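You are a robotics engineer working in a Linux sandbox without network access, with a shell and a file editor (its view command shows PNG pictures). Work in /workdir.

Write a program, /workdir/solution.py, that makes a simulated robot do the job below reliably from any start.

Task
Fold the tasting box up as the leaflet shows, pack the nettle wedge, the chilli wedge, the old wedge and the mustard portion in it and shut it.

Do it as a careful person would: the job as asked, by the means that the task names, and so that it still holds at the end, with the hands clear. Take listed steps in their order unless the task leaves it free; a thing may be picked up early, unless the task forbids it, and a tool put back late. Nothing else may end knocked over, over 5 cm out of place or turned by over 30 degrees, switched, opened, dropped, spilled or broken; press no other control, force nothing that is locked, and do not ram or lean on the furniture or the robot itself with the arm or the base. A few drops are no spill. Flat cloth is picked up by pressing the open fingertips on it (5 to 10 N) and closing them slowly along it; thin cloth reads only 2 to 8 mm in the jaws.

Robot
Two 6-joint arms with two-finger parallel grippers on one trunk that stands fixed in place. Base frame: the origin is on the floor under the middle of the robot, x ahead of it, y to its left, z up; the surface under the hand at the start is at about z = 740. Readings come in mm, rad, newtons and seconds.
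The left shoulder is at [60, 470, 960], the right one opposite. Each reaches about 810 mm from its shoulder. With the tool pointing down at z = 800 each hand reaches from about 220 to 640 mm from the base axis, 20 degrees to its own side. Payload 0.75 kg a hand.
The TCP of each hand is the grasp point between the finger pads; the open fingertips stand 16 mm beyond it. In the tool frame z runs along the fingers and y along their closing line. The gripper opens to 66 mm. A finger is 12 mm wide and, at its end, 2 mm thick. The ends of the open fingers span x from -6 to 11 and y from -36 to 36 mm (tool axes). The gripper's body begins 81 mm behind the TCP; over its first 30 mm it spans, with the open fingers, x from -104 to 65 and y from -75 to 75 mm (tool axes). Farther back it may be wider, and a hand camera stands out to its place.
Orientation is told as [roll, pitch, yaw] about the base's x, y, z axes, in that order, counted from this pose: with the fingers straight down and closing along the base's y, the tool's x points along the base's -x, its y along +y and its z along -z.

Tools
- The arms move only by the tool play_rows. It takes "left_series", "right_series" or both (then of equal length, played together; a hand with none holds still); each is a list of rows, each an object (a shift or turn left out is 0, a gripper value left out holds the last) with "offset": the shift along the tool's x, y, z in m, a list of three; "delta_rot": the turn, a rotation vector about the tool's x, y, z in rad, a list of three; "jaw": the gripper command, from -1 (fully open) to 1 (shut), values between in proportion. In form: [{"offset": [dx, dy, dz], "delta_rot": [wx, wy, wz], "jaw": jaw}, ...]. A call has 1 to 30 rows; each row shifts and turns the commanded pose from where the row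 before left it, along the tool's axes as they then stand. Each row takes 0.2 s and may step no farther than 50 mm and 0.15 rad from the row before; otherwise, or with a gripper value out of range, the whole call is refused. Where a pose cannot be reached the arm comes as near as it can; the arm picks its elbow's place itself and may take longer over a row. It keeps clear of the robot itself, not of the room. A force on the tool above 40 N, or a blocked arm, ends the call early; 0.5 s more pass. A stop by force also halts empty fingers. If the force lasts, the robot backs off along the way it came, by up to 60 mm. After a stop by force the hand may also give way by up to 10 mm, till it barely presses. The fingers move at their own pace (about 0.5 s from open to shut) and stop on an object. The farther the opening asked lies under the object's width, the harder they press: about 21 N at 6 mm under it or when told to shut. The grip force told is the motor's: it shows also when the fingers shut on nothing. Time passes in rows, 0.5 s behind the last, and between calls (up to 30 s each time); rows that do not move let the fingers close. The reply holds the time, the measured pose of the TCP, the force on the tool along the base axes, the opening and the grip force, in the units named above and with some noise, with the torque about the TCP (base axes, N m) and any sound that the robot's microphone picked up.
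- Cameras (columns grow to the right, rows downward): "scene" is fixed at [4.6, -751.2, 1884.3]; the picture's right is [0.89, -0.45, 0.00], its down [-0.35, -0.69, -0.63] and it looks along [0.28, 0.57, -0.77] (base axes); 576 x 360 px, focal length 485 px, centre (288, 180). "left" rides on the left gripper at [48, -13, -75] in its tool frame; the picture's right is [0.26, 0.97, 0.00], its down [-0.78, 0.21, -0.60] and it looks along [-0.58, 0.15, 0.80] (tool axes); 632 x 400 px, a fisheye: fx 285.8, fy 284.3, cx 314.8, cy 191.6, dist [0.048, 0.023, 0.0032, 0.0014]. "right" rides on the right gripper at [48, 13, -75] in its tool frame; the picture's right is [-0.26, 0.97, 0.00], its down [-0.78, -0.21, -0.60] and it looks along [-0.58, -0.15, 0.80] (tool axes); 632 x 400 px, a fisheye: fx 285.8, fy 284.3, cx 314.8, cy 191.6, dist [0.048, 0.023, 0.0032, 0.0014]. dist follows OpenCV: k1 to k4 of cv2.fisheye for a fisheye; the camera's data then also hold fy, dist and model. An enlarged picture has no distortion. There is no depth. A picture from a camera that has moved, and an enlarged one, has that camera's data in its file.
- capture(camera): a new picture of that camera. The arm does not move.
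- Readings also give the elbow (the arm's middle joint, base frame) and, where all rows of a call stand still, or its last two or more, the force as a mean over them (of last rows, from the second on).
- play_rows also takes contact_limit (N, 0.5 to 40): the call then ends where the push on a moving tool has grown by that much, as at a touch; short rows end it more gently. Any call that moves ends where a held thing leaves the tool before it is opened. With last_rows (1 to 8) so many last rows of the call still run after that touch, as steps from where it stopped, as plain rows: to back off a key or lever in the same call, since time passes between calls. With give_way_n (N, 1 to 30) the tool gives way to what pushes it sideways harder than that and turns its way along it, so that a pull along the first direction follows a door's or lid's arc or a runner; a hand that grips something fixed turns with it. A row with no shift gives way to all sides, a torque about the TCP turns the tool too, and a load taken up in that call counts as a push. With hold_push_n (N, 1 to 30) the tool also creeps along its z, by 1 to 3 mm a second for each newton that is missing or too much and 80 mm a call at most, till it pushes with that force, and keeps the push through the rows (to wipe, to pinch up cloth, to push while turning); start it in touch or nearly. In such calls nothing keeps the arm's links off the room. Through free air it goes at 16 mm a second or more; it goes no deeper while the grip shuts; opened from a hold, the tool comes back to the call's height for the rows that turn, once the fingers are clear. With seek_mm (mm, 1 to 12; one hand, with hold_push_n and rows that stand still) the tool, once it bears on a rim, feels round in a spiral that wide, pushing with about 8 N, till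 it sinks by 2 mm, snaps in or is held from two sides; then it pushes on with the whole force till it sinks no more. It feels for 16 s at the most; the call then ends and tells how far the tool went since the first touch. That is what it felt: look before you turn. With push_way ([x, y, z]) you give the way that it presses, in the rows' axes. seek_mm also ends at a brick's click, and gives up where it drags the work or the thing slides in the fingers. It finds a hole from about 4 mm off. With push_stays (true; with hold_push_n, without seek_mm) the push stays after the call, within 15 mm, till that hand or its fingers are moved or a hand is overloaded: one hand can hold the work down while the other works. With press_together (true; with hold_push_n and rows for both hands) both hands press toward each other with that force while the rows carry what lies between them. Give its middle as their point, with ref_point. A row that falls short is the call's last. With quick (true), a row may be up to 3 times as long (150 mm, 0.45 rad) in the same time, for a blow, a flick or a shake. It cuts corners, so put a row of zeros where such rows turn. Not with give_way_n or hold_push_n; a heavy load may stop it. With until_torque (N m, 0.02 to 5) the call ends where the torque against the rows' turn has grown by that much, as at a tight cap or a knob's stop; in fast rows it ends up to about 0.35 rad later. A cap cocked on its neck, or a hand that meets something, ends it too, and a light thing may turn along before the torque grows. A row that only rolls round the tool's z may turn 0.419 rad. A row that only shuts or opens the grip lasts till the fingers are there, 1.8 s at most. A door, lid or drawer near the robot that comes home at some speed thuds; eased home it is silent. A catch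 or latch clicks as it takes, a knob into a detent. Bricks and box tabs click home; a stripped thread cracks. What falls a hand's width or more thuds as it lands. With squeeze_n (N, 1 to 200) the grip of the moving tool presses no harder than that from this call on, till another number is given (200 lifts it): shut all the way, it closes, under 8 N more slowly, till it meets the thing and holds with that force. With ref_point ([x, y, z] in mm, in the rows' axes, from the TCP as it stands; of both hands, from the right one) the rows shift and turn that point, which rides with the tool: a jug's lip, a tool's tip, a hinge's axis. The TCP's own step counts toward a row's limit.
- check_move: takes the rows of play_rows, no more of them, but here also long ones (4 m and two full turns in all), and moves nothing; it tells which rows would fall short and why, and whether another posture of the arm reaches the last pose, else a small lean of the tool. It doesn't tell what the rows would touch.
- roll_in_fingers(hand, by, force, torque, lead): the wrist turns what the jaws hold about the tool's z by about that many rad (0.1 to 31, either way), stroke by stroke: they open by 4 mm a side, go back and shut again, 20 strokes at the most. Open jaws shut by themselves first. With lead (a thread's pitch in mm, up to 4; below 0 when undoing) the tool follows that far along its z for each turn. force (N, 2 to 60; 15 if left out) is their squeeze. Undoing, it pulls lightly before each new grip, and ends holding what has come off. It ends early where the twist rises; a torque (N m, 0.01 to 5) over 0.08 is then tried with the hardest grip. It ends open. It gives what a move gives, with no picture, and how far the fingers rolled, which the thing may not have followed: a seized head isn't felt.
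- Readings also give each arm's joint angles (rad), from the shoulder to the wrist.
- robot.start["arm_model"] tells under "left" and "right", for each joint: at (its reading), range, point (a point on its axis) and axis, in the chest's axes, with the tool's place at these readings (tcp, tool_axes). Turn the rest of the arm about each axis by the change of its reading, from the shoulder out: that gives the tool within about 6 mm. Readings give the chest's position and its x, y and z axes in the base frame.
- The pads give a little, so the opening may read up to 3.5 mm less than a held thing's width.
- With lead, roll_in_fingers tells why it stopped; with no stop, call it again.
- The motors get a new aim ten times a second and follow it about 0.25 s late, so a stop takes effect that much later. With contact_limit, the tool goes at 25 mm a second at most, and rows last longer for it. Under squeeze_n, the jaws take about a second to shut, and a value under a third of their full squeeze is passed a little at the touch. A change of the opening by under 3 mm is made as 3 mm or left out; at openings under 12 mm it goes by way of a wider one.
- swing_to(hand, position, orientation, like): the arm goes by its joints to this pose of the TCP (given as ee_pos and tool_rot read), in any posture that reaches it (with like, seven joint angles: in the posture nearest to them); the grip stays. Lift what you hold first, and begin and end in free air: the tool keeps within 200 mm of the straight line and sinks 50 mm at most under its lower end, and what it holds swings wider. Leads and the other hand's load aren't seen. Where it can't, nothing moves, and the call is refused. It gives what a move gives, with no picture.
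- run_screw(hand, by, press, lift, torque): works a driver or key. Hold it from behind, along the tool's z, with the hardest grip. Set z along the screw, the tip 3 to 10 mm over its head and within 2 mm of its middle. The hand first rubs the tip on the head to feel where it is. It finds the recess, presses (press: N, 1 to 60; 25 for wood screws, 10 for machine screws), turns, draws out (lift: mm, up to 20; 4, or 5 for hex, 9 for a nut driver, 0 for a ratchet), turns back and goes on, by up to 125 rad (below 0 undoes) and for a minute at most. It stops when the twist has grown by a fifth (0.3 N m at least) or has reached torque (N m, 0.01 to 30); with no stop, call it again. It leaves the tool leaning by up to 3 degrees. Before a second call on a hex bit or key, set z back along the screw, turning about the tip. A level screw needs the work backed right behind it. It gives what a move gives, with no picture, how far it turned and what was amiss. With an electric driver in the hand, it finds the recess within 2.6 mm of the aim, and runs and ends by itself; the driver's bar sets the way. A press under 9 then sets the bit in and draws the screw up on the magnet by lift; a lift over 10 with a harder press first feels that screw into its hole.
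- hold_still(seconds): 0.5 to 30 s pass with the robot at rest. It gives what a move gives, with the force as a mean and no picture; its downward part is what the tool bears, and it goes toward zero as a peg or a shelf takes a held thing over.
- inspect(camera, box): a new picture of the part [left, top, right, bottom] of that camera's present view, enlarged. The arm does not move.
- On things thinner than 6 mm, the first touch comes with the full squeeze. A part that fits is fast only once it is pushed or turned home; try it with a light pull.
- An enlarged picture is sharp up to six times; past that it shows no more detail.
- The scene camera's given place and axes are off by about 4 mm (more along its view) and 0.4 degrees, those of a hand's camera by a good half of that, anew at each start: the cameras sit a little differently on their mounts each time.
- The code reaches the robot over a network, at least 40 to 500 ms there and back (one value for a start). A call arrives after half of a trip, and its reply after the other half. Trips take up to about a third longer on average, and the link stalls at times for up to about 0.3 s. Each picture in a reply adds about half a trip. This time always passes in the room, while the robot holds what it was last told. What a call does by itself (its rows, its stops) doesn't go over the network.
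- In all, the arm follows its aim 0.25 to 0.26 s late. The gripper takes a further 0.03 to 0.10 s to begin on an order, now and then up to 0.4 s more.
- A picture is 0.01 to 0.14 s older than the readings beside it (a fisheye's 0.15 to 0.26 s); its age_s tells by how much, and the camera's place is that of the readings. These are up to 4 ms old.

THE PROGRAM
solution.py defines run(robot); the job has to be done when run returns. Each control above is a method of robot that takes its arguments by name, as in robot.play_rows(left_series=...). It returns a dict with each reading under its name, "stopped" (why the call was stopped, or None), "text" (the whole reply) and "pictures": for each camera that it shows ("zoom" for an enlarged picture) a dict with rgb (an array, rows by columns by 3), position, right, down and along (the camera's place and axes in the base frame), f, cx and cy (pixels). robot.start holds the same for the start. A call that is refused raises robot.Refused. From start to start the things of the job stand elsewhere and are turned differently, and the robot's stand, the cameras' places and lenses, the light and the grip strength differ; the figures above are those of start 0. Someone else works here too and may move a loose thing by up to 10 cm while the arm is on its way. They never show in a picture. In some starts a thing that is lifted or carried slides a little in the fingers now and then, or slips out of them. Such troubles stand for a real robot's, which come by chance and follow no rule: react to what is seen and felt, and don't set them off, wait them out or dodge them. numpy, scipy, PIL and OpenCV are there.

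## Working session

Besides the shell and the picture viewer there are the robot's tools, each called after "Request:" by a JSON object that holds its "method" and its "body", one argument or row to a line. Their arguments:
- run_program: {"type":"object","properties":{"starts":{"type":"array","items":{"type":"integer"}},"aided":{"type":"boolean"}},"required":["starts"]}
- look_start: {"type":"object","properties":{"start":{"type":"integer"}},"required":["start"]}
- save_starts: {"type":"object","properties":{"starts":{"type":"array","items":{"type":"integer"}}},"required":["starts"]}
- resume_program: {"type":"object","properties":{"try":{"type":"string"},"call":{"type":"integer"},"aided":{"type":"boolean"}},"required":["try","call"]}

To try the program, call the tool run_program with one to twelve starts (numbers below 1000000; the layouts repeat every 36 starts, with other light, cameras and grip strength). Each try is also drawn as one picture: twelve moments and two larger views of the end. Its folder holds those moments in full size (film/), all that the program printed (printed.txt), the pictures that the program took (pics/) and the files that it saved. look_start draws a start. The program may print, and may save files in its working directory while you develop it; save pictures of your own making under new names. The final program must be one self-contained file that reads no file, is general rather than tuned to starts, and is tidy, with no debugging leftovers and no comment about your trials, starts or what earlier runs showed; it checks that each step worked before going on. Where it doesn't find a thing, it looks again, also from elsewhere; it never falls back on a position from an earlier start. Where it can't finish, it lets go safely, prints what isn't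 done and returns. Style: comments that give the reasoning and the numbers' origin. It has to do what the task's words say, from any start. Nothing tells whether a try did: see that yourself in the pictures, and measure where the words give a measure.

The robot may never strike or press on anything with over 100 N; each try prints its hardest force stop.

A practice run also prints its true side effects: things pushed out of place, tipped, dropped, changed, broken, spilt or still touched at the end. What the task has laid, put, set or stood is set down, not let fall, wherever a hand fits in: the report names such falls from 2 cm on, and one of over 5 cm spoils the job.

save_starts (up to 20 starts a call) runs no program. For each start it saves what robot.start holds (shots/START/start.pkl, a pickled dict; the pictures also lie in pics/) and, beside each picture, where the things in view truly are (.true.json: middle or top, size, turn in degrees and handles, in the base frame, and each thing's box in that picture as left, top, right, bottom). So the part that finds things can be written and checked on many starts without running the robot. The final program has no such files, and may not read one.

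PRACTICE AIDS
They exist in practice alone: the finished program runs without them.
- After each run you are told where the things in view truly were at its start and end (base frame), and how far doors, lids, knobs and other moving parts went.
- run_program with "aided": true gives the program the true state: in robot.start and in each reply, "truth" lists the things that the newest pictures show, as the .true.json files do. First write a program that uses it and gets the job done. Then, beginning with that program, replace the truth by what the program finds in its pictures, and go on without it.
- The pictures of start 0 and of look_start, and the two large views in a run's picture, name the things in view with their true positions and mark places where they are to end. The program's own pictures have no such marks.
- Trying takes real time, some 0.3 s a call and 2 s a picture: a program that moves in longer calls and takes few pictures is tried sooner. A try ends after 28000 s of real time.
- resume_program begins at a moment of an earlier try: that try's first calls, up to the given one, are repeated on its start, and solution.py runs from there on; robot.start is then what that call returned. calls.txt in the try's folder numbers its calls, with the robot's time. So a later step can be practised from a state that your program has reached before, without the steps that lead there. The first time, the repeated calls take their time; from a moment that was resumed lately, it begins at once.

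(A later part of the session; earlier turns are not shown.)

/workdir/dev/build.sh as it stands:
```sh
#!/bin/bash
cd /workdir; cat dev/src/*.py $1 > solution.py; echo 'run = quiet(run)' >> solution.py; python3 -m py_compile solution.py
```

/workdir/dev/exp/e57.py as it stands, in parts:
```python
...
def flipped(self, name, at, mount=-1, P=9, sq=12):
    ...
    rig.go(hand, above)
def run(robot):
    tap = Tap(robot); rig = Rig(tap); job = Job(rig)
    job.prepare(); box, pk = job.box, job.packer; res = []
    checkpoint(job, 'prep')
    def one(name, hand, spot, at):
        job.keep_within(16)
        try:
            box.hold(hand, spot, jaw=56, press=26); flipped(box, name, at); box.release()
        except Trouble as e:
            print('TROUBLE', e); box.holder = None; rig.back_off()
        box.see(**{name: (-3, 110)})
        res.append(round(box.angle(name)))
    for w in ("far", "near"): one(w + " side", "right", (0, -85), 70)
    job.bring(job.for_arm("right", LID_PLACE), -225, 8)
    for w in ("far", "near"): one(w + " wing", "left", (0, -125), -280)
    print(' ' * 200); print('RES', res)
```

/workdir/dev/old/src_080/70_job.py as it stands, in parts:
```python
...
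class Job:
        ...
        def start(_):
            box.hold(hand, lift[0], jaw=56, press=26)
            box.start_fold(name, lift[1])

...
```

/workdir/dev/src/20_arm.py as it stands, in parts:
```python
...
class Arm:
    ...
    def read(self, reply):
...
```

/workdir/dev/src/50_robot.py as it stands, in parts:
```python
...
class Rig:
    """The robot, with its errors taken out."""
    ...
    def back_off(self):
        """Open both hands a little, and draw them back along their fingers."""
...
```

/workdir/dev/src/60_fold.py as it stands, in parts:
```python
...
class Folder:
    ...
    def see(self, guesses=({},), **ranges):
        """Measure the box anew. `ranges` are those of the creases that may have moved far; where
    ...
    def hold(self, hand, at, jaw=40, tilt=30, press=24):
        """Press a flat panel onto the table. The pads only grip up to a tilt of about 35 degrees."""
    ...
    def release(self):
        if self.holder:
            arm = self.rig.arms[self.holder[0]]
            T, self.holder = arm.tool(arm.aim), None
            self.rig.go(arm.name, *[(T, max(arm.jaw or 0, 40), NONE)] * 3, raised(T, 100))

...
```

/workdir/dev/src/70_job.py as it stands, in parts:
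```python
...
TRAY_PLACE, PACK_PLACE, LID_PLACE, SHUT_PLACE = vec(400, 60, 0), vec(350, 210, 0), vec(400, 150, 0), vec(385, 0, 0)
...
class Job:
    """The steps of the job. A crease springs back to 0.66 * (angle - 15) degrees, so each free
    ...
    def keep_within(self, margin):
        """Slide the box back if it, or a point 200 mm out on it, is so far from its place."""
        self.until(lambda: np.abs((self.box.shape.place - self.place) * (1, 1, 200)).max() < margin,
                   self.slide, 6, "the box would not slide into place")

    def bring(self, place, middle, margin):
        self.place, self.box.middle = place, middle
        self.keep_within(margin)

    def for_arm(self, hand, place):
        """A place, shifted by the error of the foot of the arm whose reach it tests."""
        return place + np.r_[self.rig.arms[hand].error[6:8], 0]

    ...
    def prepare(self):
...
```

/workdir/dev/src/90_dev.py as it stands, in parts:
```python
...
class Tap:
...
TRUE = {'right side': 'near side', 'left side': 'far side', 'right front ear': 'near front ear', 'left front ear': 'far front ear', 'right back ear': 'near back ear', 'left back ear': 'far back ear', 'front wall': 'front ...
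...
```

Request:
{"method": "run_program", "body": {
  "starts": [91,20,64,72,78,73],
  "aided": true
}}

```text
start 91: the program ran to its end; ended at 508 s after 264 calls; force stops 0; side effects: none; picture: runs/111_start91/film.png
truly, at the start (base frame, mm): tasting box middle [412.0, -79.0, 741.0], turned -177.0 degrees; nettle wedge middle [682.0, 226.0, 752.0], turned -159.0 degrees; tasting box inside top [412.0, -81.0, 743.0], turned -177.0 degrees; chilli wedge middle [482.0, 326.0, 752.0], turned -71.0 degrees; old wedge middle [643.0, -499.0, 752.0], turned 60.0 degrees; mustard portion middle [409.0, -524.0, 752.0], turned 114.0 degrees; tasting box right back ear middle [301.0, -208.0, 741.0], turned to 0.0 degrees (shut 90.0, open 0.0); tasting box back wall middle [419.0, -202.0, 741.0], turned to -0.0 degrees (shut 90.0, open 0.0); tasting box inner wall middle [401.0, 103.0, 741.0], turned to -0.0 degrees (shut 90.0, open 0.0); tasting box wall top middle [403.0, 74.0, 741.0], turned to -0.0 degrees (shut 90.0, open 0.0); tasting box right front ear middle [287.0, 36.0, 741.0], turned to -0.0 degrees (shut 90.0, open 0.0); tasting box front wall middle [405.0, 44.0, 741.0], turned to -0.0 degrees (shut 90.0, open 0.0); tasting box right side middle [294.0, -86.0, 741.0], turned to -0.0 degrees (shut 90.0, open 0.0); tasting box right lid wing middle [319.0, -330.0, 741.0], turned to 0.0 degrees (shut 90.0, open 0.0); tasting box lid middle [426.0, -320.0, 741.0], turned to 0.0 degrees (shut 90.0, open 0.0); tasting box left back ear middle [537.0, -194.0, 741.0], turned to 0.0 degrees (shut 90.0, open 0.0)
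truly, at the end (base frame, mm): tasting box middle [392.0, 144.0, 742.0], turned 179.0 degrees; nettle wedge middle [682.0, 226.0, 752.0], turned -159.0 degrees; tasting box inside top [392.0, 142.0, 743.0], turned 179.0 degrees; chilli wedge middle [477.0, 369.0, 752.0], turned 1.0 degrees; old wedge middle [643.0, -499.0, 752.0], turned 60.0 degrees; mustard portion middle [409.0, -524.0, 752.0], turned 114.0 degrees; tasting box lid flap middle [384.0, -211.0, 742.0], turned to 0.1 degrees (shut 90.0, open 0.0); tasting box back wall middle [389.0, 21.0, 741.0], turned to -0.0 degrees (shut 90.0, open 0.0); tasting box right back ear middle [272.0, 24.0, 749.0], turned to 0.0 degrees (shut 90.0, open 0.0); tasting box right side middle [275.0, 147.0, 749.0], turned to 16.0 degrees (shut 90.0, open 0.0); tasting box lid middle [386.0, -97.0, 741.0], turned to 0.0 degrees (shut 90.0, open 0.0); tasting box left back ear middle [506.0, 19.0, 747.0], turned to 0.0 degrees (shut 90.0, open 0.0); tasting box right lid wing middle [279.0, -98.0, 748.0], turned to 17.1 degrees (shut 90.0, open 0.0); tasting box left side middle [509.0, 141.0, 747.0], turned to 12.7 degrees (shut 90.0, open 0.0); tasting box left lid wing middle [494.0, -103.0, 747.0], turned to 14.9 degrees (shut 90.0, open 0.0); tasting box front wall middle [394.0, 267.0, 742.0], turned to 0.0 degrees (shut 90.0, open 0.0)
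truly, parts that move: tasting box right back ear turns from 90 (shut) to 0 (open) degrees: 0 at the start, 0 to 0 on the way, 0 at the end; tasting box back wall turns from 90 (shut) to 0 (open) degrees: -0 at the start, -0 to -0 on the way, -0 at the end; tasting box inner wall turns from 90 (shut) to 0 (open) degrees: -0 at the start, -0 to 0.1 on the way, 0.1 at the end; tasting box wall top turns from 90 (shut) to 0 (open) degrees: -0 at the start, -0.1 to -0 on the way, -0 at the end; tasting box right front ear turns from 90 (shut) to 0 (open) degrees: -0 at the start, -0 to -0 on the way, 0 at the end; tasting box front wall turns from 90 (shut) to 0 (open) degrees: -0 at the start, -0 to -0 on the way, 0 at the end; tasting box right side turns from 90 (shut) to 0 (open) degrees: -0 at the start, -0 to 38.1 on the way, 16 at the end; tasting box right lid wing turns from 90 (shut) to 0 (open) degrees: 0 at the start, -0.1 to 39.3 on the way, 17.1 at the end
RES [11, 15, 15, 11]

start 20: the program ran to its end; ended at 495 s after 261 calls; force stops 0; side effects: none; picture: runs/111_start20/film.png
truly, at the start (base frame, mm): tasting box middle [452.0, 59.0, 741.0], turned -175.0 degrees; nettle wedge middle [487.0, 437.0, 752.0], turned -114.0 degrees; tasting box inside top [452.0, 57.0, 743.0], turned -175.0 degrees; chilli wedge middle [728.0, 390.0, 752.0], turned 87.0 degrees; old wedge middle [590.0, -376.0, 752.0], turned 6.0 degrees; mustard portion middle [294.0, -316.0, 752.0], turned 75.0 degrees; tasting box right front ear middle [324.0, 171.0, 741.0], turned to -0.0 degrees (shut 90.0, open 0.0); tasting box front wall middle [441.0, 182.0, 741.0], turned to -0.0 degrees (shut 90.0, open 0.0); tasting box wall top middle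 [438.0, 211.0, 741.0], turned to -0.0 degrees (shut 90.0, open 0.0); tasting box inner wall middle [436.0, 241.0, 741.0], turned to -0.0 degrees (shut 90.0, open 0.0); tasting box right lid wing middle [366.0, -195.0, 741.0], turned to 0.0 degrees (shut 90.0, open 0.0); tasting box right back ear middle [345.0, -74.0, 741.0], turned to 0.0 degrees (shut 90.0, open 0.0); tasting box right side middle [334.0, 48.0, 741.0], turned to 0.0 degrees (shut 90.0, open 0.0); tasting box lid middle [473.0, -182.0, 741.0], turned to 0.0 degrees (shut 90.0, open 0.0); tasting box left front ear middle [559.0, 191.0, 741.0], turned to -0.0 degrees (shut 90.0, open 0.0); tasting box back wall middle [463.0, -64.0, 741.0], turned to -0.0 degrees (shut 90.0, open 0.0)
truly, at the end (base frame, mm): tasting box middle [413.0, 151.0, 742.0], turned 177.0 degrees; nettle wedge middle [487.0, 437.0, 752.0], turned -114.0 degrees; tasting box inside top [413.0, 149.0, 743.0], turned 177.0 degrees; chilli wedge middle [728.0, 390.0, 752.0], turned 87.0 degrees; old wedge middle [590.0, -376.0, 752.0], turned 6.0 degrees; mustard portion middle [356.0, -388.0, 752.0], turned 75.0 degrees; tasting box lid flap middle [396.0, -203.0, 742.0], turned to 0.1 degrees (shut 90.0, open 0.0); tasting box back wall middle [407.0, 28.0, 741.0], turned to 0.0 degrees (shut 90.0, open 0.0); tasting box right back ear middle [290.0, 35.0, 748.0], turned to 0.0 degrees (shut 90.0, open 0.0); tasting box right side middle [296.0, 157.0, 748.0], turned to 13.9 degrees (shut 90.0, open 0.0); tasting box lid middle [401.0, -90.0, 741.0], turned to 0.0 degrees (shut 90.0, open 0.0); tasting box left back ear middle [525.0, 23.0, 746.0], turned to 0.0 degrees (shut 90.0, open 0.0); tasting box right lid wing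 middle [294.0, -88.0, 747.0], turned to 15.3 degrees (shut 90.0, open 0.0); tasting box left side middle [531.0, 145.0, 746.0], turned to 9.4 degrees (shut 90.0, open 0.0); tasting box left lid wing middle [509.0, -99.0, 746.0], turned to 11.5 degrees (shut 90.0, open 0.0); tasting box front wall middle [420.0, 274.0, 742.0], turned to 0.0 degrees (shut 90.0, open 0.0)
truly, parts that move: tasting box right front ear turns from 90 (shut) to 0 (open) degrees: -0 at the start, -0 to 0.1 on the way, 0.1 at the end; tasting box front wall turns from 90 (shut) to 0 (open) degrees: -0 at the start, -0 to 0.1 on the way, 0 at the end; tasting box wall top turns from 90 (shut) to 0 (open) degrees: -0 at the start, -0 to 0.1 on the way, -0 at the end; tasting box inner wall turns from 90 (shut) to 0 (open) degrees: -0 at the start, -0 to -0 on the way, 0 at the end; tasting box right lid wing turns from 90 (shut) to 0 (open) degrees: 0 at the start, 0 to 39 on the way, 15.3 at the end; tasting box right back ear turns from 90 (shut) to 0 (open) degrees: 0 at the start, 0 to 0 on the way, 0 at the end; tasting box right side turns from 90 (shut) to 0 (open) degrees: 0 at the start, 0 to 37.7 on the way, 13.9 at the end; tasting box lid turns from 90 (shut) to 0 (open) degrees: 0 at the start, -0.1 to 0.1 on the way, 0 at the end
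RES [10, 15, 10, 13]

start 64: the program ran to its end; ended at 487 s after 254 calls; force stops 0; side effects: none; picture: runs/111_start64/film.png
truly, at the start (base frame, mm): tasting box middle [442.0, 73.0, 741.0], turned 165.0 degrees; nettle wedge middle [547.0, 342.0, 752.0], turned -67.0 degrees; tasting box inside top [442.0, 71.0, 743.0], turned 165.0 degrees; chilli wedge middle [399.0, 474.0, 752.0], turned -75.0 degrees; old wedge middle [570.0, -259.0, 752.0], turned 139.0 degrees; mustard portion middle [597.0, -463.0, 752.0], turned 82.0 degrees; tasting box lid middle [378.0, -160.0, 741.0], turned to 0.0 degrees (shut 90.0, open 0.0); tasting box left lid wing middle [481.0, -192.0, 741.0], turned to 0.0 degrees (shut 90.0, open 0.0); tasting box back wall middle [409.0, -46.0, 741.0], turned to -0.0 degrees (shut 90.0, open 0.0); tasting box right lid wing middle [273.0, -134.0, 741.0], turned to 0.0 degrees (shut 90.0, open 0.0); tasting box lid flap middle [347.0, -269.0, 741.0], turned to 0.0 degrees (shut 90.0, open 0.0); tasting box left back ear middle [523.0, -77.0, 741.0], turned to 0.0 degrees (shut 90.0, open 0.0); tasting box right back ear middle [296.0, -14.0, 741.0], turned to 0.0 degrees (shut 90.0, open 0.0); tasting box right side middle [328.0, 104.0, 741.0], turned to 0.0 degrees (shut 90.0, open 0.0); tasting box right front ear middle [361.0, 223.0, 741.0], turned to -0.0 degrees (shut 90.0, open 0.0); tasting box front wall middle [475.0, 192.0, 741.0], turned to -0.0 degrees (shut 90.0, open 0.0)
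truly, at the end (base frame, mm): tasting box middle [404.0, 145.0, 742.0], turned 178.0 degrees; nettle wedge middle [547.0, 342.0, 752.0], turned -67.0 degrees; tasting box inside top [404.0, 144.0, 743.0], turned 178.0 degrees; chilli wedge middle [399.0, 474.0, 752.0], turned -75.0 degrees; old wedge middle [499.0, -392.0, 752.0], turned 180.0 degrees; mustard portion middle [597.0, -463.0, 752.0], turned 82.0 degrees; tasting box lid flap middle [394.0, -209.0, 742.0], turned to 0.1 degrees (shut 90.0, open 0.0); tasting box back wall middle [401.0, 22.0, 741.0], turned to -0.0 degrees (shut 90.0, open 0.0); tasting box right back ear middle [284.0, 26.0, 748.0], turned to 0.0 degrees (shut 90.0, open 0.0); tasting box right side middle [287.0, 149.0, 748.0], turned to 14.6 degrees (shut 90.0, open 0.0); tasting box lid middle [397.0, -96.0, 741.0], turned to 0.0 degrees (shut 90.0, open 0.0); tasting box left back ear middle [518.0, 19.0, 747.0], turned to 0.0 degrees (shut 90.0, open 0.0); tasting box right lid wing middle [290.0, -96.0, 747.0], turned to 15.2 degrees (shut 90.0, open 0.0); tasting box left side middle [522.0, 142.0, 747.0], turned to 12.5 degrees (shut 90.0, open 0.0); tasting box left lid wing middle [505.0, -103.0, 745.0], turned to 8.5 degrees (shut 90.0, open 0.0); tasting box front wall middle [408.0, 268.0, 742.0], turned to -0.0 degrees (shut 90.0, open 0.0)
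truly, parts that move: tasting box lid turns from 90 (shut) to 0 (open) degrees: 0 at the start, -0.1 to 0.1 on the way, 0 at the end; tasting box left lid wing turns from 90 (shut) to 0 (open) degrees: 0 at the start, 0 to 13.4 on the way, 8.5 at the end; tasting box back wall turns from 90 (shut) to 0 (open) degrees: -0 at the start, -0 to -0 on the way, -0 at the end; tasting box right lid wing turns from 90 (shut) to 0 (open) degrees: 0 at the start, 0 to 39.1 on the way, 15.2 at the end; tasting box lid flap turns from 90 (shut) to 0 (open) degrees: 0 at the start, 0 to 0.1 on the way, 0.1 at the end; tasting box left back ear turns from 90 (shut) to 0 (open) degrees: 0 at the start, 0 to 0 on the way, 0 at the end; tasting box right back ear turns from 90 (shut) to 0 (open) degrees: 0 at the start, 0 to 0 on the way, 0 at the end; tasting box right side turns from 90 (shut) to 0 (open) degrees: 0 at the start, 0 to 38.9 on the way, 14.6 at the end
RES [14, 16, 9, 12]

start 72: the program ran to its end; ended at 525 s after 258 calls; force stops 0; side effects: none; picture: runs/111_start72/film.png
truly, at the start (base frame, mm): tasting box middle [350.0, 127.0, 741.0], turned -164.0 degrees; nettle wedge middle [540.0, 333.0, 752.0], turned -100.0 degrees; tasting box inside top [351.0, 126.0, 743.0], turned -164.0 degrees; chilli wedge middle [288.0, 472.0, 752.0], turned -60.0 degrees; old wedge middle [565.0, -279.0, 752.0], turned -172.0 degrees; mustard portion middle [281.0, -340.0, 752.0], turned -65.0 degrees; tasting box front wall middle [315.0, 246.0, 741.0], turned to -0.0 degrees (shut 90.0, open 0.0); tasting box right back ear middle [272.0, -24.0, 741.0], turned to 0.0 degrees (shut 90.0, open 0.0); tasting box wall top middle [307.0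, 274.0, 741.0], turned to -0.0 degrees (shut 90.0, open 0.0); tasting box left front ear middle [429.0, 278.0, 741.0], turned to -0.0 degrees (shut 90.0, open 0.0); tasting box left side middle [464.0, 161.0, 741.0], turned to 0.0 degrees (shut 90.0, open 0.0); tasting box inner wall middle [299.0, 302.0, 741.0], turned to 0.0 degrees (shut 90.0, open 0.0); tasting box right lid wing middle [316.0, -138.0, 741.0], turned to 0.0 degrees (shut 90.0, open 0.0); tasting box back wall middle [385.0, 9.0, 741.0], turned to -0.0 degrees (shut 90.0, open 0.0); tasting box right side middle [237.0, 94.0, 741.0], turned to 0.0 degrees (shut 90.0, open 0.0); tasting box right front ear middle [202.0, 211.0, 741.0], turned to -0.0 degrees (shut 90.0, open 0.0)
truly, at the end (base frame, mm): tasting box middle [404.0, 144.0, 742.0], turned 178.0 degrees; nettle wedge middle [540.0, 337.0, 752.0], turned -101.0 degrees; tasting box inside top [404.0, 143.0, 743.0], turned 178.0 degrees; chilli wedge middle [288.0, 472.0, 752.0], turned -60.0 degrees; old wedge middle [559.0, -370.0, 752.0], turned -178.0 degrees; mustard portion middle [281.0, -340.0, 752.0], turned -65.0 degrees; tasting box back wall middle [400.0, 21.0, 741.0], turned to 0.0 degrees (shut 90.0, open 0.0); tasting box lid flap middle [392.0, -210.0, 742.0], turned to 0.1 degrees (shut 90.0, open 0.0); tasting box right back ear middle [283.0, 26.0, 748.0], turned to 0.0 degrees (shut 90.0, open 0.0); tasting box right side middle [287.0, 148.0, 748.0], turned to 14.6 degrees (shut 90.0, open 0.0); tasting box lid middle [396.0, -97.0, 741.0], turned to -0.0 degrees (shut 90.0, open 0.0); tasting box left back ear middle [517.0, 18.0, 747.0], turned to 0.0 degrees (shut 90.0, open 0.0); tasting box right lid wing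 middle [288.0, -97.0, 747.0], turned to 15.7 degrees (shut 90.0, open 0.0); tasting box left side middle [521.0, 140.0, 747.0], turned to 12.7 degrees (shut 90.0, open 0.0); tasting box left lid wing middle [503.0, -104.0, 747.0], turned to 14.3 degrees (shut 90.0, open 0.0); tasting box front wall middle [408.0, 267.0, 742.0], turned to -0.0 degrees (shut 90.0, open 0.0)
truly, parts that move: tasting box front wall turns from 90 (shut) to 0 (open) degrees: -0 at the start, -0 to 0.1 on the way, -0 at the end; tasting box right back ear turns from 90 (shut) to 0 (open) degrees: 0 at the start, 0 to 0 on the way, 0 at the end; tasting box wall top turns from 90 (shut) to 0 (open) degrees: -0 at the start, -0 to 0.1 on the way, 0 at the end; tasting box left front ear turns from 90 (shut) to 0 (open) degrees: -0 at the start, -0.2 to -0 on the way, -0.2 at the end; tasting box left side turns from 90 (shut) to 0 (open) degrees: 0 at the start, 0 to 38.7 on the way, 12.7 at the end; tasting box inner wall turns from 90 (shut) to 0 (open) degrees: 0 at the start, 0 to 0 on the way, 0 at the end; tasting box right lid wing turns from 90 (shut) to 0 (open) degrees: 0 at the start, 0 to 40.3 on the way, 15.7 at the end; tasting box back wall turns from 90 (shut) to 0 (open) degrees: -0 at the start, -0 to -0 on the way, 0 at the end
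RES [13, 15, 15, 14]

start 78: the program ran to its end; ended at 544 s after 273 calls; force stops 0; side effects: none; picture: runs/111_start78/film.png
truly, at the start (base frame, mm): tasting box middle [422.0, -38.0, 741.0], turned 146.0 degrees; nettle wedge middle [486.0, 274.0, 752.0], turned 7.0 degrees; tasting box inside top [421.0, -39.0, 743.0], turned 146.0 degrees; chilli wedge middle [300.0, 385.0, 752.0], turned -33.0 degrees; old wedge middle [345.0, -456.0, 752.0], turned 77.0 degrees; mustard portion middle [485.0, -396.0, 752.0], turned -85.0 degrees; tasting box left lid wing middle [374.0, -301.0, 741.0], turned to 0.0 degrees (shut 90.0, open 0.0); tasting box left back ear middle [451.0, -205.0, 741.0], turned to 0.0 degrees (shut 90.0, open 0.0); tasting box right side middle [325.0, 29.0, 741.0], turned to 0.0 degrees (shut 90.0, open 0.0); tasting box right front ear middle [394.0, 130.0, 741.0], turned to -0.0 degrees (shut 90.0, open 0.0); tasting box lid middle [287.0, -237.0, 741.0], turned to 0.0 degrees (shut 90.0, open 0.0); tasting box front wall middle [492.0, 64.0, 741.0], turned to -0.0 degrees (shut 90.0, open 0.0); tasting box back wall middle [353.0, -140.0, 741.0], turned to -0.0 degrees (shut 90.0, open 0.0); tasting box wall top middle [508.0, 89.0, 741.0], turned to -0.0 degrees (shut 90.0, open 0.0); tasting box right back ear middle [256.0, -73.0, 741.0], turned to 0.0 degrees (shut 90.0, open 0.0); tasting box left side middle [520.0, -104.0, 741.0], turned to 0.0 degrees (shut 90.0, open 0.0)
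truly, at the end (base frame, mm): tasting box middle [403.0, 147.0, 742.0], turned 180.0 degrees; nettle wedge middle [479.0, 372.0, 752.0], turned 1.0 degrees; tasting box inside top [403.0, 145.0, 743.0], turned 180.0 degrees; chilli wedge middle [300.0, 395.0, 752.0], turned -28.0 degrees; old wedge middle [345.0, -456.0, 752.0], turned 77.0 degrees; mustard portion middle [485.0, -396.0, 752.0], turned -85.0 degrees; tasting box lid flap middle [400.0, -208.0, 742.0], turned to 0.1 degrees (shut 90.0, open 0.0); tasting box back wall middle [402.0, 24.0, 741.0], turned to 0.0 degrees (shut 90.0, open 0.0); tasting box right back ear middle [285.0, 25.0, 748.0], turned to 0.0 degrees (shut 90.0, open 0.0); tasting box right side middle [285.0, 148.0, 748.0], turned to 14.6 degrees (shut 90.0, open 0.0); tasting box lid middle [401.0, -94.0, 741.0], turned to 0.0 degrees (shut 90.0, open 0.0); tasting box right lid wing middle [294.0, -97.0, 747.0], turned to 15.4 degrees (shut 90.0, open 0.0); tasting box left back ear middle [520.0, 24.0, 745.0], turned to -0.0 degrees (shut 90.0, open 0.0); tasting box left side middle [521.0, 146.0, 745.0], turned to 6.8 degrees (shut 90.0, open 0.0); tasting box left lid wing middle [509.0, -98.0, 745.0], turned to 8.8 degrees (shut 90.0, open 0.0); tasting box front wall middle [404.0, 270.0, 742.0], turned to -0.0 degrees (shut 90.0, open 0.0)
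truly, parts that move: tasting box left lid wing turns from 90 (shut) to 0 (open) degrees: 0 at the start, 0 to 13 on the way, 8.8 at the end; tasting box left back ear turns from 90 (shut) to 0 (open) degrees: 0 at the start, 0 to 0 on the way, -0 at the end; tasting box right side turns from 90 (shut) to 0 (open) degrees: 0 at the start, 0 to 39 on the way, 14.6 at the end; tasting box right front ear turns from 90 (shut) to 0 (open) degrees: -0 at the start, -0 to -0 on the way, 0 at the end; tasting box lid turns from 90 (shut) to 0 (open) degrees: 0 at the start, 0 to 0.1 on the way, 0 at the end; tasting box front wall turns from 90 (shut) to 0 (open) degrees: -0 at the start, -0 to -0 on the way, -0 at the end; tasting box back wall turns from 90 (shut) to 0 (open) degrees: -0 at the start, -0 to -0 on the way, 0 at the end; tasting box wall top turns from 90 (shut) to 0 (open) degrees: -0 at the start, -0 to -0 on the way, 0 at the end
RES [7, 17, 9, 15]

start 73: the program ran to its end; ended at 635 s after 282 calls; force stops 0; side effects: none; picture: runs/111_start73/film.png
truly, at the start (base frame, mm): tasting box middle [382.0, -10.0, 741.0], turned 145.0 degrees; nettle wedge middle [583.0, 299.0, 752.0], turned 155.0 degrees; tasting box inside top [381.0, -12.0, 743.0], turned 145.0 degrees; chilli wedge middle [424.0, 317.0, 752.0], turned 64.0 degrees; old wedge middle [571.0, -379.0, 752.0], turned 147.0 degrees; mustard portion middle [407.0, -346.0, 752.0], turned 40.0 degrees; tasting box back wall middle [311.0, -111.0, 741.0], turned to -0.0 degrees (shut 90.0, open 0.0); tasting box left back ear middle [408.0, -178.0, 741.0], turned to 0.0 degrees (shut 90.0, open 0.0); tasting box lid middle [243.0, -207.0, 741.0], turned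 to 0.0 degrees (shut 90.0, open 0.0); tasting box right side middle [286.0, 58.0, 741.0], turned to 0.0 degrees (shut 90.0, open 0.0); tasting box left lid wing middle [329.0, -272.0, 741.0], turned to 0.0 degrees (shut 90.0, open 0.0); tasting box right back ear middle [215.0, -42.0, 741.0], turned to 0.0 degrees (shut 90.0, open 0.0); tasting box left side middle [479.0, -78.0, 741.0], turned to 0.0 degrees (shut 90.0, open 0.0); tasting box right front ear middle [356.0, 158.0, 741.0], turned to -0.0 degrees (shut 90.0, open 0.0); tasting box right lid wing middle [153.0, -148.0, 741.0], turned to 0.0 degrees (shut 90.0, open 0.0); tasting box front wall middle [453.0, 91.0, 741.0], turned to -0.0 degrees (shut 90.0, open 0.0)
truly, at the end (base frame, mm): tasting box middle [406.0, 149.0, 742.0], turned 178.0 degrees; nettle wedge middle [591.0, 302.0, 752.0], turned 158.0 degrees; tasting box inside top [406.0, 148.0, 743.0], turned 178.0 degrees; chilli wedge middle [439.0, 378.0, 752.0], turned 9.0 degrees; old wedge middle [571.0, -379.0, 752.0], turned 147.0 degrees; mustard portion middle [412.0, -410.0, 752.0], turned 40.0 degrees; tasting box lid flap middle [393.0, -205.0, 742.0], turned to 0.1 degrees (shut 90.0, open 0.0); tasting box back wall middle [401.0, 26.0, 741.0], turned to -0.0 degrees (shut 90.0, open 0.0); tasting box right back ear middle [284.0, 31.0, 748.0], turned to 0.0 degrees (shut 90.0, open 0.0); tasting box right side middle [288.0, 153.0, 748.0], turned to 14.7 degrees (shut 90.0, open 0.0); tasting box lid middle [397.0, -92.0, 741.0], turned to 0.0 degrees (shut 90.0, open 0.0); tasting box left back ear middle [519.0, 23.0, 747.0], turned to 0.0 degrees (shut 90.0, open 0.0); tasting box right lid wing middle [290.0, -92.0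, 747.0], turned to 15.4 degrees (shut 90.0, open 0.0); tasting box left side middle [523.0, 145.0, 747.0], turned to 12.3 degrees (shut 90.0, open 0.0); tasting box left lid wing middle [504.0, -99.0, 746.0], turned to 13.5 degrees (shut 90.0, open 0.0); tasting box front wall middle [410.0, 272.0, 741.0], turned to -0.0 degrees (shut 90.0, open 0.0)
truly, parts that move: tasting box back wall turns from 90 (shut) to 0 (open) degrees: -0 at the start, -0 to -0 on the way, -0 at the end; tasting box left back ear turns from 90 (shut) to 0 (open) degrees: 0 at the start, 0 to 0 on the way, 0 at the end; tasting box lid turns from 90 (shut) to 0 (open) degrees: 0 at the start, 0 to 0 on the way, 0 at the end; tasting box right side turns from 90 (shut) to 0 (open) degrees: 0 at the start, 0 to 36.9 on the way, 14.7 at the end; tasting box left lid wing turns from 90 (shut) to 0 (open) degrees: 0 at the start, 0 to 38 on the way, 13.5 at the end; tasting box right back ear turns from 90 (shut) to 0 (open) degrees: 0 at the start, 0 to 0 on the way, 0 at the end; tasting box left side turns from 90 (shut) to 0 (open) degrees: 0 at the start, 0 to 38.2 on the way, 12.3 at the end; tasting box right front ear turns from 90 (shut) to 0 (open) degrees: -0 at the start, -0 to -0 on the way, 0 at the end
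RES [14, 17, 15, 16]
```

```bash
cd /workdir; rm -rf runs/111_*/pics; for s in 20 64 78 91; do echo == $s; grep -E "^  (fS|fW|nS) " runs/111_start$s/log.txt | grep -vE " (both|held) " | cut -c1-120; done
```

```text
== 20
  fS edge w66.0 in(-13.8,4.3) out(52.1,-0.4) g0 F[-3.4 -0.5 -4.6] ang 0.0 lost -0.41
  fS sq5 w64.0 in(-12.8,2.4) out(51.1,0.3) g6 F[-4.5 -0.1 -8. ] ang 0.8 lost -0.50
  fS press w63.9 in(-12.6,2.2) out(51.3,1.7) g6 F[ -8.9  -0.  -23.5] ang 2.5 lost -0.61
  fS nine w62.4 in(-14.5,2.5) out(47.2,11.8) g10 F[ -4.4  -3.3 -27.1] ang 13.4 lost -0.61
  fS top30 w42.7 in(-15.6,2.8) out(21.9,23.3) g0 F[  5.7  -8.4 -31.4] ang 9.4 lost 14.53
  nS edge w66.0 in(-10.3,4.7) out(55.5,-0.3) g0 F[-5.3 -0.8 -3.5] ang 0.0 lost -0.34
  nS sq5 w64.5 in(-12.0,2.3) out(52.5,0.2) g6 F[-3.4  0.5 -7.1] ang 0.4 lost -0.18
  nS press w64.1 in(-11.7,2.3) out(52.4,2.1) g4 F[ -7.4   0.3 -22.9] ang 2.5 lost -0.20
  nS nine w63.5 in(-11.9,2.5) out(50.9,12.1) g10 F[ -7.4   0.4 -23. ] ang 13.5 lost -0.41
  nS top30 w57.5 in(-8.0,3.5) out(41.7,32.4) g9 F[ -8.1   0.7 -23.3] ang 37.7 lost -0.30
  fW edge w56.6 in(-11.1,3.5) out(45.3,-0.6) g2 F[-4.5  0.4 -4. ] ang 0.0 lost -0.65
  fW sq5 w51.6 in(-9.5,2.0) out(42.0,0.1) g6 F[-2.7  2.1 -9.2] ang 1.1 lost -0.75
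  fW press w51.5 in(-9.8,1.4) out(41.7,1.1) g6 F[ -7.2   1.6 -24.4] ang 3.0 lost -1.31
  fW nine w51.0 in(-12.4,1.7) out(38.0,9.0) g10 F[ -3.1   4.7 -27.7] ang 13.1 lost -1.28
  fW top30 w34.6 in(-11.9,2.1) out(18.4,18.9) g0 F[  4.4   8.5 -30.9] ang 12.3 lost 9.20
== 64
  fS edge w65.9 in(-13.1,4.3) out(52.6,-0.3) g0 F[-5.4  1.4 -3.3] ang 0.0 lost -0.30
  fS sq5 w63.6 in(-12.4,2.7) out(51.2,1.0) g7 F[-5.3  1.1 -7.6] ang 1.3 lost -0.22
  fS press w63.6 in(-12.4,2.4) out(51.2,2.4) g7 F[-10.    1.7 -22.8] ang 3.1 lost -0.51
  fS nine w62.5 in(-14.2,2.9) out(47.6,12.8) g10 F[ -5.5  -1.7 -26.4] ang 14.0 lost -0.15
  fS top30 w51.8 in(-14.5,3.9) out(30.6,29.5) g0 F[  2.5  -6.5 -31.2] ang 14.5 lost 16.07
  nS edge w65.9 in(-13.1,5.0) out(52.6,0.3) g1 F[-4.4  0.9 -5. ] ang 0.0 lost 0.30
  nS sq5 w65.9 in(-13.3,2.9) out(52.5,0.6) g7 F[-5.1  1.6 -9.4] ang 0.6 lost 0.09
  nS press w65.9 in(-13.6,2.8) out(52.3,2.5) g6 F[ -8.8   1.4 -24.9] ang 2.6 lost 0.10
  nS nine w65.1 in(-13.7,2.9) out(50.7,12.6) g11 F[ -8.7   1.4 -24.8] ang 13.8 lost -0.19
  nS top30 w58.5 in(-9.5,3.4) out(40.8,33.3) g10 F[ -9.    1.4 -24.4] ang 38.9 lost -0.31
  fW edge w55.9 in(-11.0,3.4) out(44.8,-0.5) g2 F[-5.4 -0.7 -3.3] ang 0.0 lost -0.49
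  fW sq5 w53.6 in(-9.7,2.1) out(43.8,0.4) g5 F[-5.9 -0.8 -7. ] ang 1.3 lost -0.63
  fW press w53.6 in(-9.9,2.0) out(43.7,1.9) g5 F[ -9.9  -0.8 -22.7] ang 3.3 lost -0.67
  fW nine w52.9 in(-12.6,2.3) out(39.7,10.2) g10 F[ -5.8   2.2 -25.9] ang 13.4 lost -0.33
  fW top30 w31.8 in(-13.1,2.9) out(14.7,18.4) g0 F[  3.1   6.  -29. ] ang 8.5 lost 11.66
== 78
  fS edge w65.8 in(-11.4,4.4) out(54.2,-0.5) g0 F[-6.2  1.3 -2.9] ang 0.0 lost -0.54
  fS sq5 w63.8 in(-10.8,2.4) out(53.0,-0.0) g6 F[-5.2  0.7 -7.4] ang 0.3 lost -0.29
  fS press w63.8 in(-10.9,2.7) out(52.9,2.0) g5 F[ -8.8   0.2 -23.6] ang 2.1 lost -0.00
  fS nine w62.1 in(-12.5,2.9) out(48.9,11.9) g10 F[ -4.7  -2.6 -26.7] ang 12.7 lost 0.13
  fS top30 w42.0 in(-12.5,3.4) out(24.4,23.4) g0 F[  3.5  -6.2 -29.6] ang 6.8 lost 17.09
  nS edge w66.1 in(-10.9,5.1) out(55.0,0.4) g0 F[-6.   1.5 -6.4] ang 0.0 lost 0.44
  nS sq5 w64.1 in(-11.7,2.9) out(52.4,0.6) g6 F[-3.8  0.8 -8.3] ang 0.4 lost 0.23
  nS press w64.1 in(-11.7,3.0) out(52.4,2.7) g6 F[ -7.9   1.  -24.4] ang 2.6 lost 0.29
  nS nine w63.5 in(-12.0,3.5) out(50.7,13.3) g10 F[ -7.9   1.3 -25.3] ang 13.9 lost 0.50
  nS top30 w60.3 in(-11.6,4.2) out(40.8,34.1) g8 F[ -7.4   0.9 -24.7] ang 39.0 lost 0.41
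  fW edge w56.3 in(-7.4,3.6) out(48.7,-0.4) g1 F[-8.9 -2.6 -1.3] ang 0.0 lost -0.36
  fW sq5 w50.5 in(-6.4,2.5) out(44.0,0.5) g5 F[-3.4  0.8 -8.8] ang 0.2 lost 0.33
  fW press w50.5 in(-6.2,2.1) out(44.3,1.6) g5 F[ -8.3   0.1 -23.7] ang 2.1 lost -0.09
  fW nine w49.9 in(-7.7,2.1) out(41.6,9.6) g10 F[ -5.9   1.8 -25.5] ang 12.6 lost -0.29
  fW top30 w33.3 in(-8.1,2.5) out(21.0,18.7) g0 F[  0.6   4.7 -27.1] ang 8.8 lost 11.78
== 91
  fS edge w65.9 in(-12.7,5.0) out(53.1,0.4) g1 F[-4.3  0.2 -4.5] ang 0.0 lost 0.43
  fS sq5 w63.2 in(-11.9,3.3) out(51.3,1.2) g4 F[-3.4 -0.9 -9.4] ang 0.8 lost 0.49
  fS press w63.2 in(-11.6,3.3) out(51.6,2.7) g4 F[ -7.7  -0.8 -24.9] ang 2.5 lost 0.38
  fS nine w62.4 in(-12.5,3.6) out(49.1,13.2) g10 F[ -5.5  -2.2 -26.9] ang 13.8 lost 0.42
  fS top30 w43.3 in(-12.6,3.7) out(25.2,24.9) g0 F[  2.9  -6.5 -29.9] ang 13.5 lost 12.42
  nS edge w65.9 in(-13.1,4.1) out(52.6,-0.5) g0 F[-3.7 -0.4 -2.6] ang -0.0 lost -0.48
  nS sq5 w64.0 in(-11.5,3.5) out(52.5,1.6) g7 F[ -5.6   1.4 -10.4] ang 2.1 lost -0.32
  nS press w64.0 in(-11.7,3.5) out(52.3,3.9) g6 F[ -9.5   1.3 -26.3] ang 4.5 lost -0.29
  nS nine w63.2 in(-11.8,3.6) out(50.6,13.5) g11 F[ -9.1   1.2 -25.8] ang 15.2 lost -0.56
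  nS top30 w54.2 in(-4.7,4.5) out(41.8,32.4) g9 F[-10.4   1.5 -24.7] ang 38.1 lost -0.60
  fW edge w56.6 in(-11.3,3.3) out(45.2,-0.6) g2 F[-5.3 -0.6 -3.2] ang 0.0 lost -0.57
  fW sq5 w54.6 in(-10.0,2.2) out(44.5,0.6) g7 F[-5.4 -0.3 -7.4] ang 1.7 lost -0.72
  fW press w54.2 in(-9.6,2.7) out(44.6,2.2) g7 F[ -8.9   0.4 -24. ] ang 3.0 lost -0.14
  fW nine w53.8 in(-10.7,2.7) out(42.4,11.3) g10 F[ -7.1   1.6 -25.5] ang 14.8 lost -0.31
  fW top30 w50.3 in(-10.4,3.8) out(33.3,28.7) g8 F[ -5.2   2.5 -26.7] ang 39.4 lost -0.09
```

```bash
cd /workdir; python3 - <<'EOF'
s=open('dev/exp/e57.py').read()
i=s.index('def run(robot):')
s=s[:i]+'''def run(robot):
    tap = Tap(robot); rig = Rig(tap); job = Job(rig)
    k = int(os.getcwd().rsplit('start', 1)[-1]) % 2 if 'start' in os.getcwd() else int(abs(robot.start['left_ee_pos'][0]) * 10) % 2
    job.prepare(); box, pk = job.box, job.packer; res = [k]
    def one(name, hand, spot, at, P):
        job.keep_within(16); print(name, 'P', P)
        try:
            box.hold(hand, spot, jaw=56, press=26); flipped(box, name, at, 1, P); box.release()
        except Trouble as e:
            print('TROUBLE', e); box.holder = None; rig.back_off()
        box.see(**{name: (-3, 110)})
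        res.append((P, tap.truth.get({v: k for k, v in TRUE.items()}[name], {}).get('now')))
    one("far side", "right", (0, -15), 70, (-3, 17)[k]); one("near side", "right", (0, -15), 70, (18, 0)[k])
    job.bring(job.for_arm("right", LID_PLACE), -225, 8)
    one("far wing", "left", (0, -195), -280, (17, -3)[k]); one("near wing", "left", (0, -195), -280, (0, 18)[k])
    print(' ' * 200); print('RES', res)
'''
open('dev/exp/e58.py','w').write(s)
EOF
dev/build.sh dev/exp/e58.py
```

```text
(no output)
```

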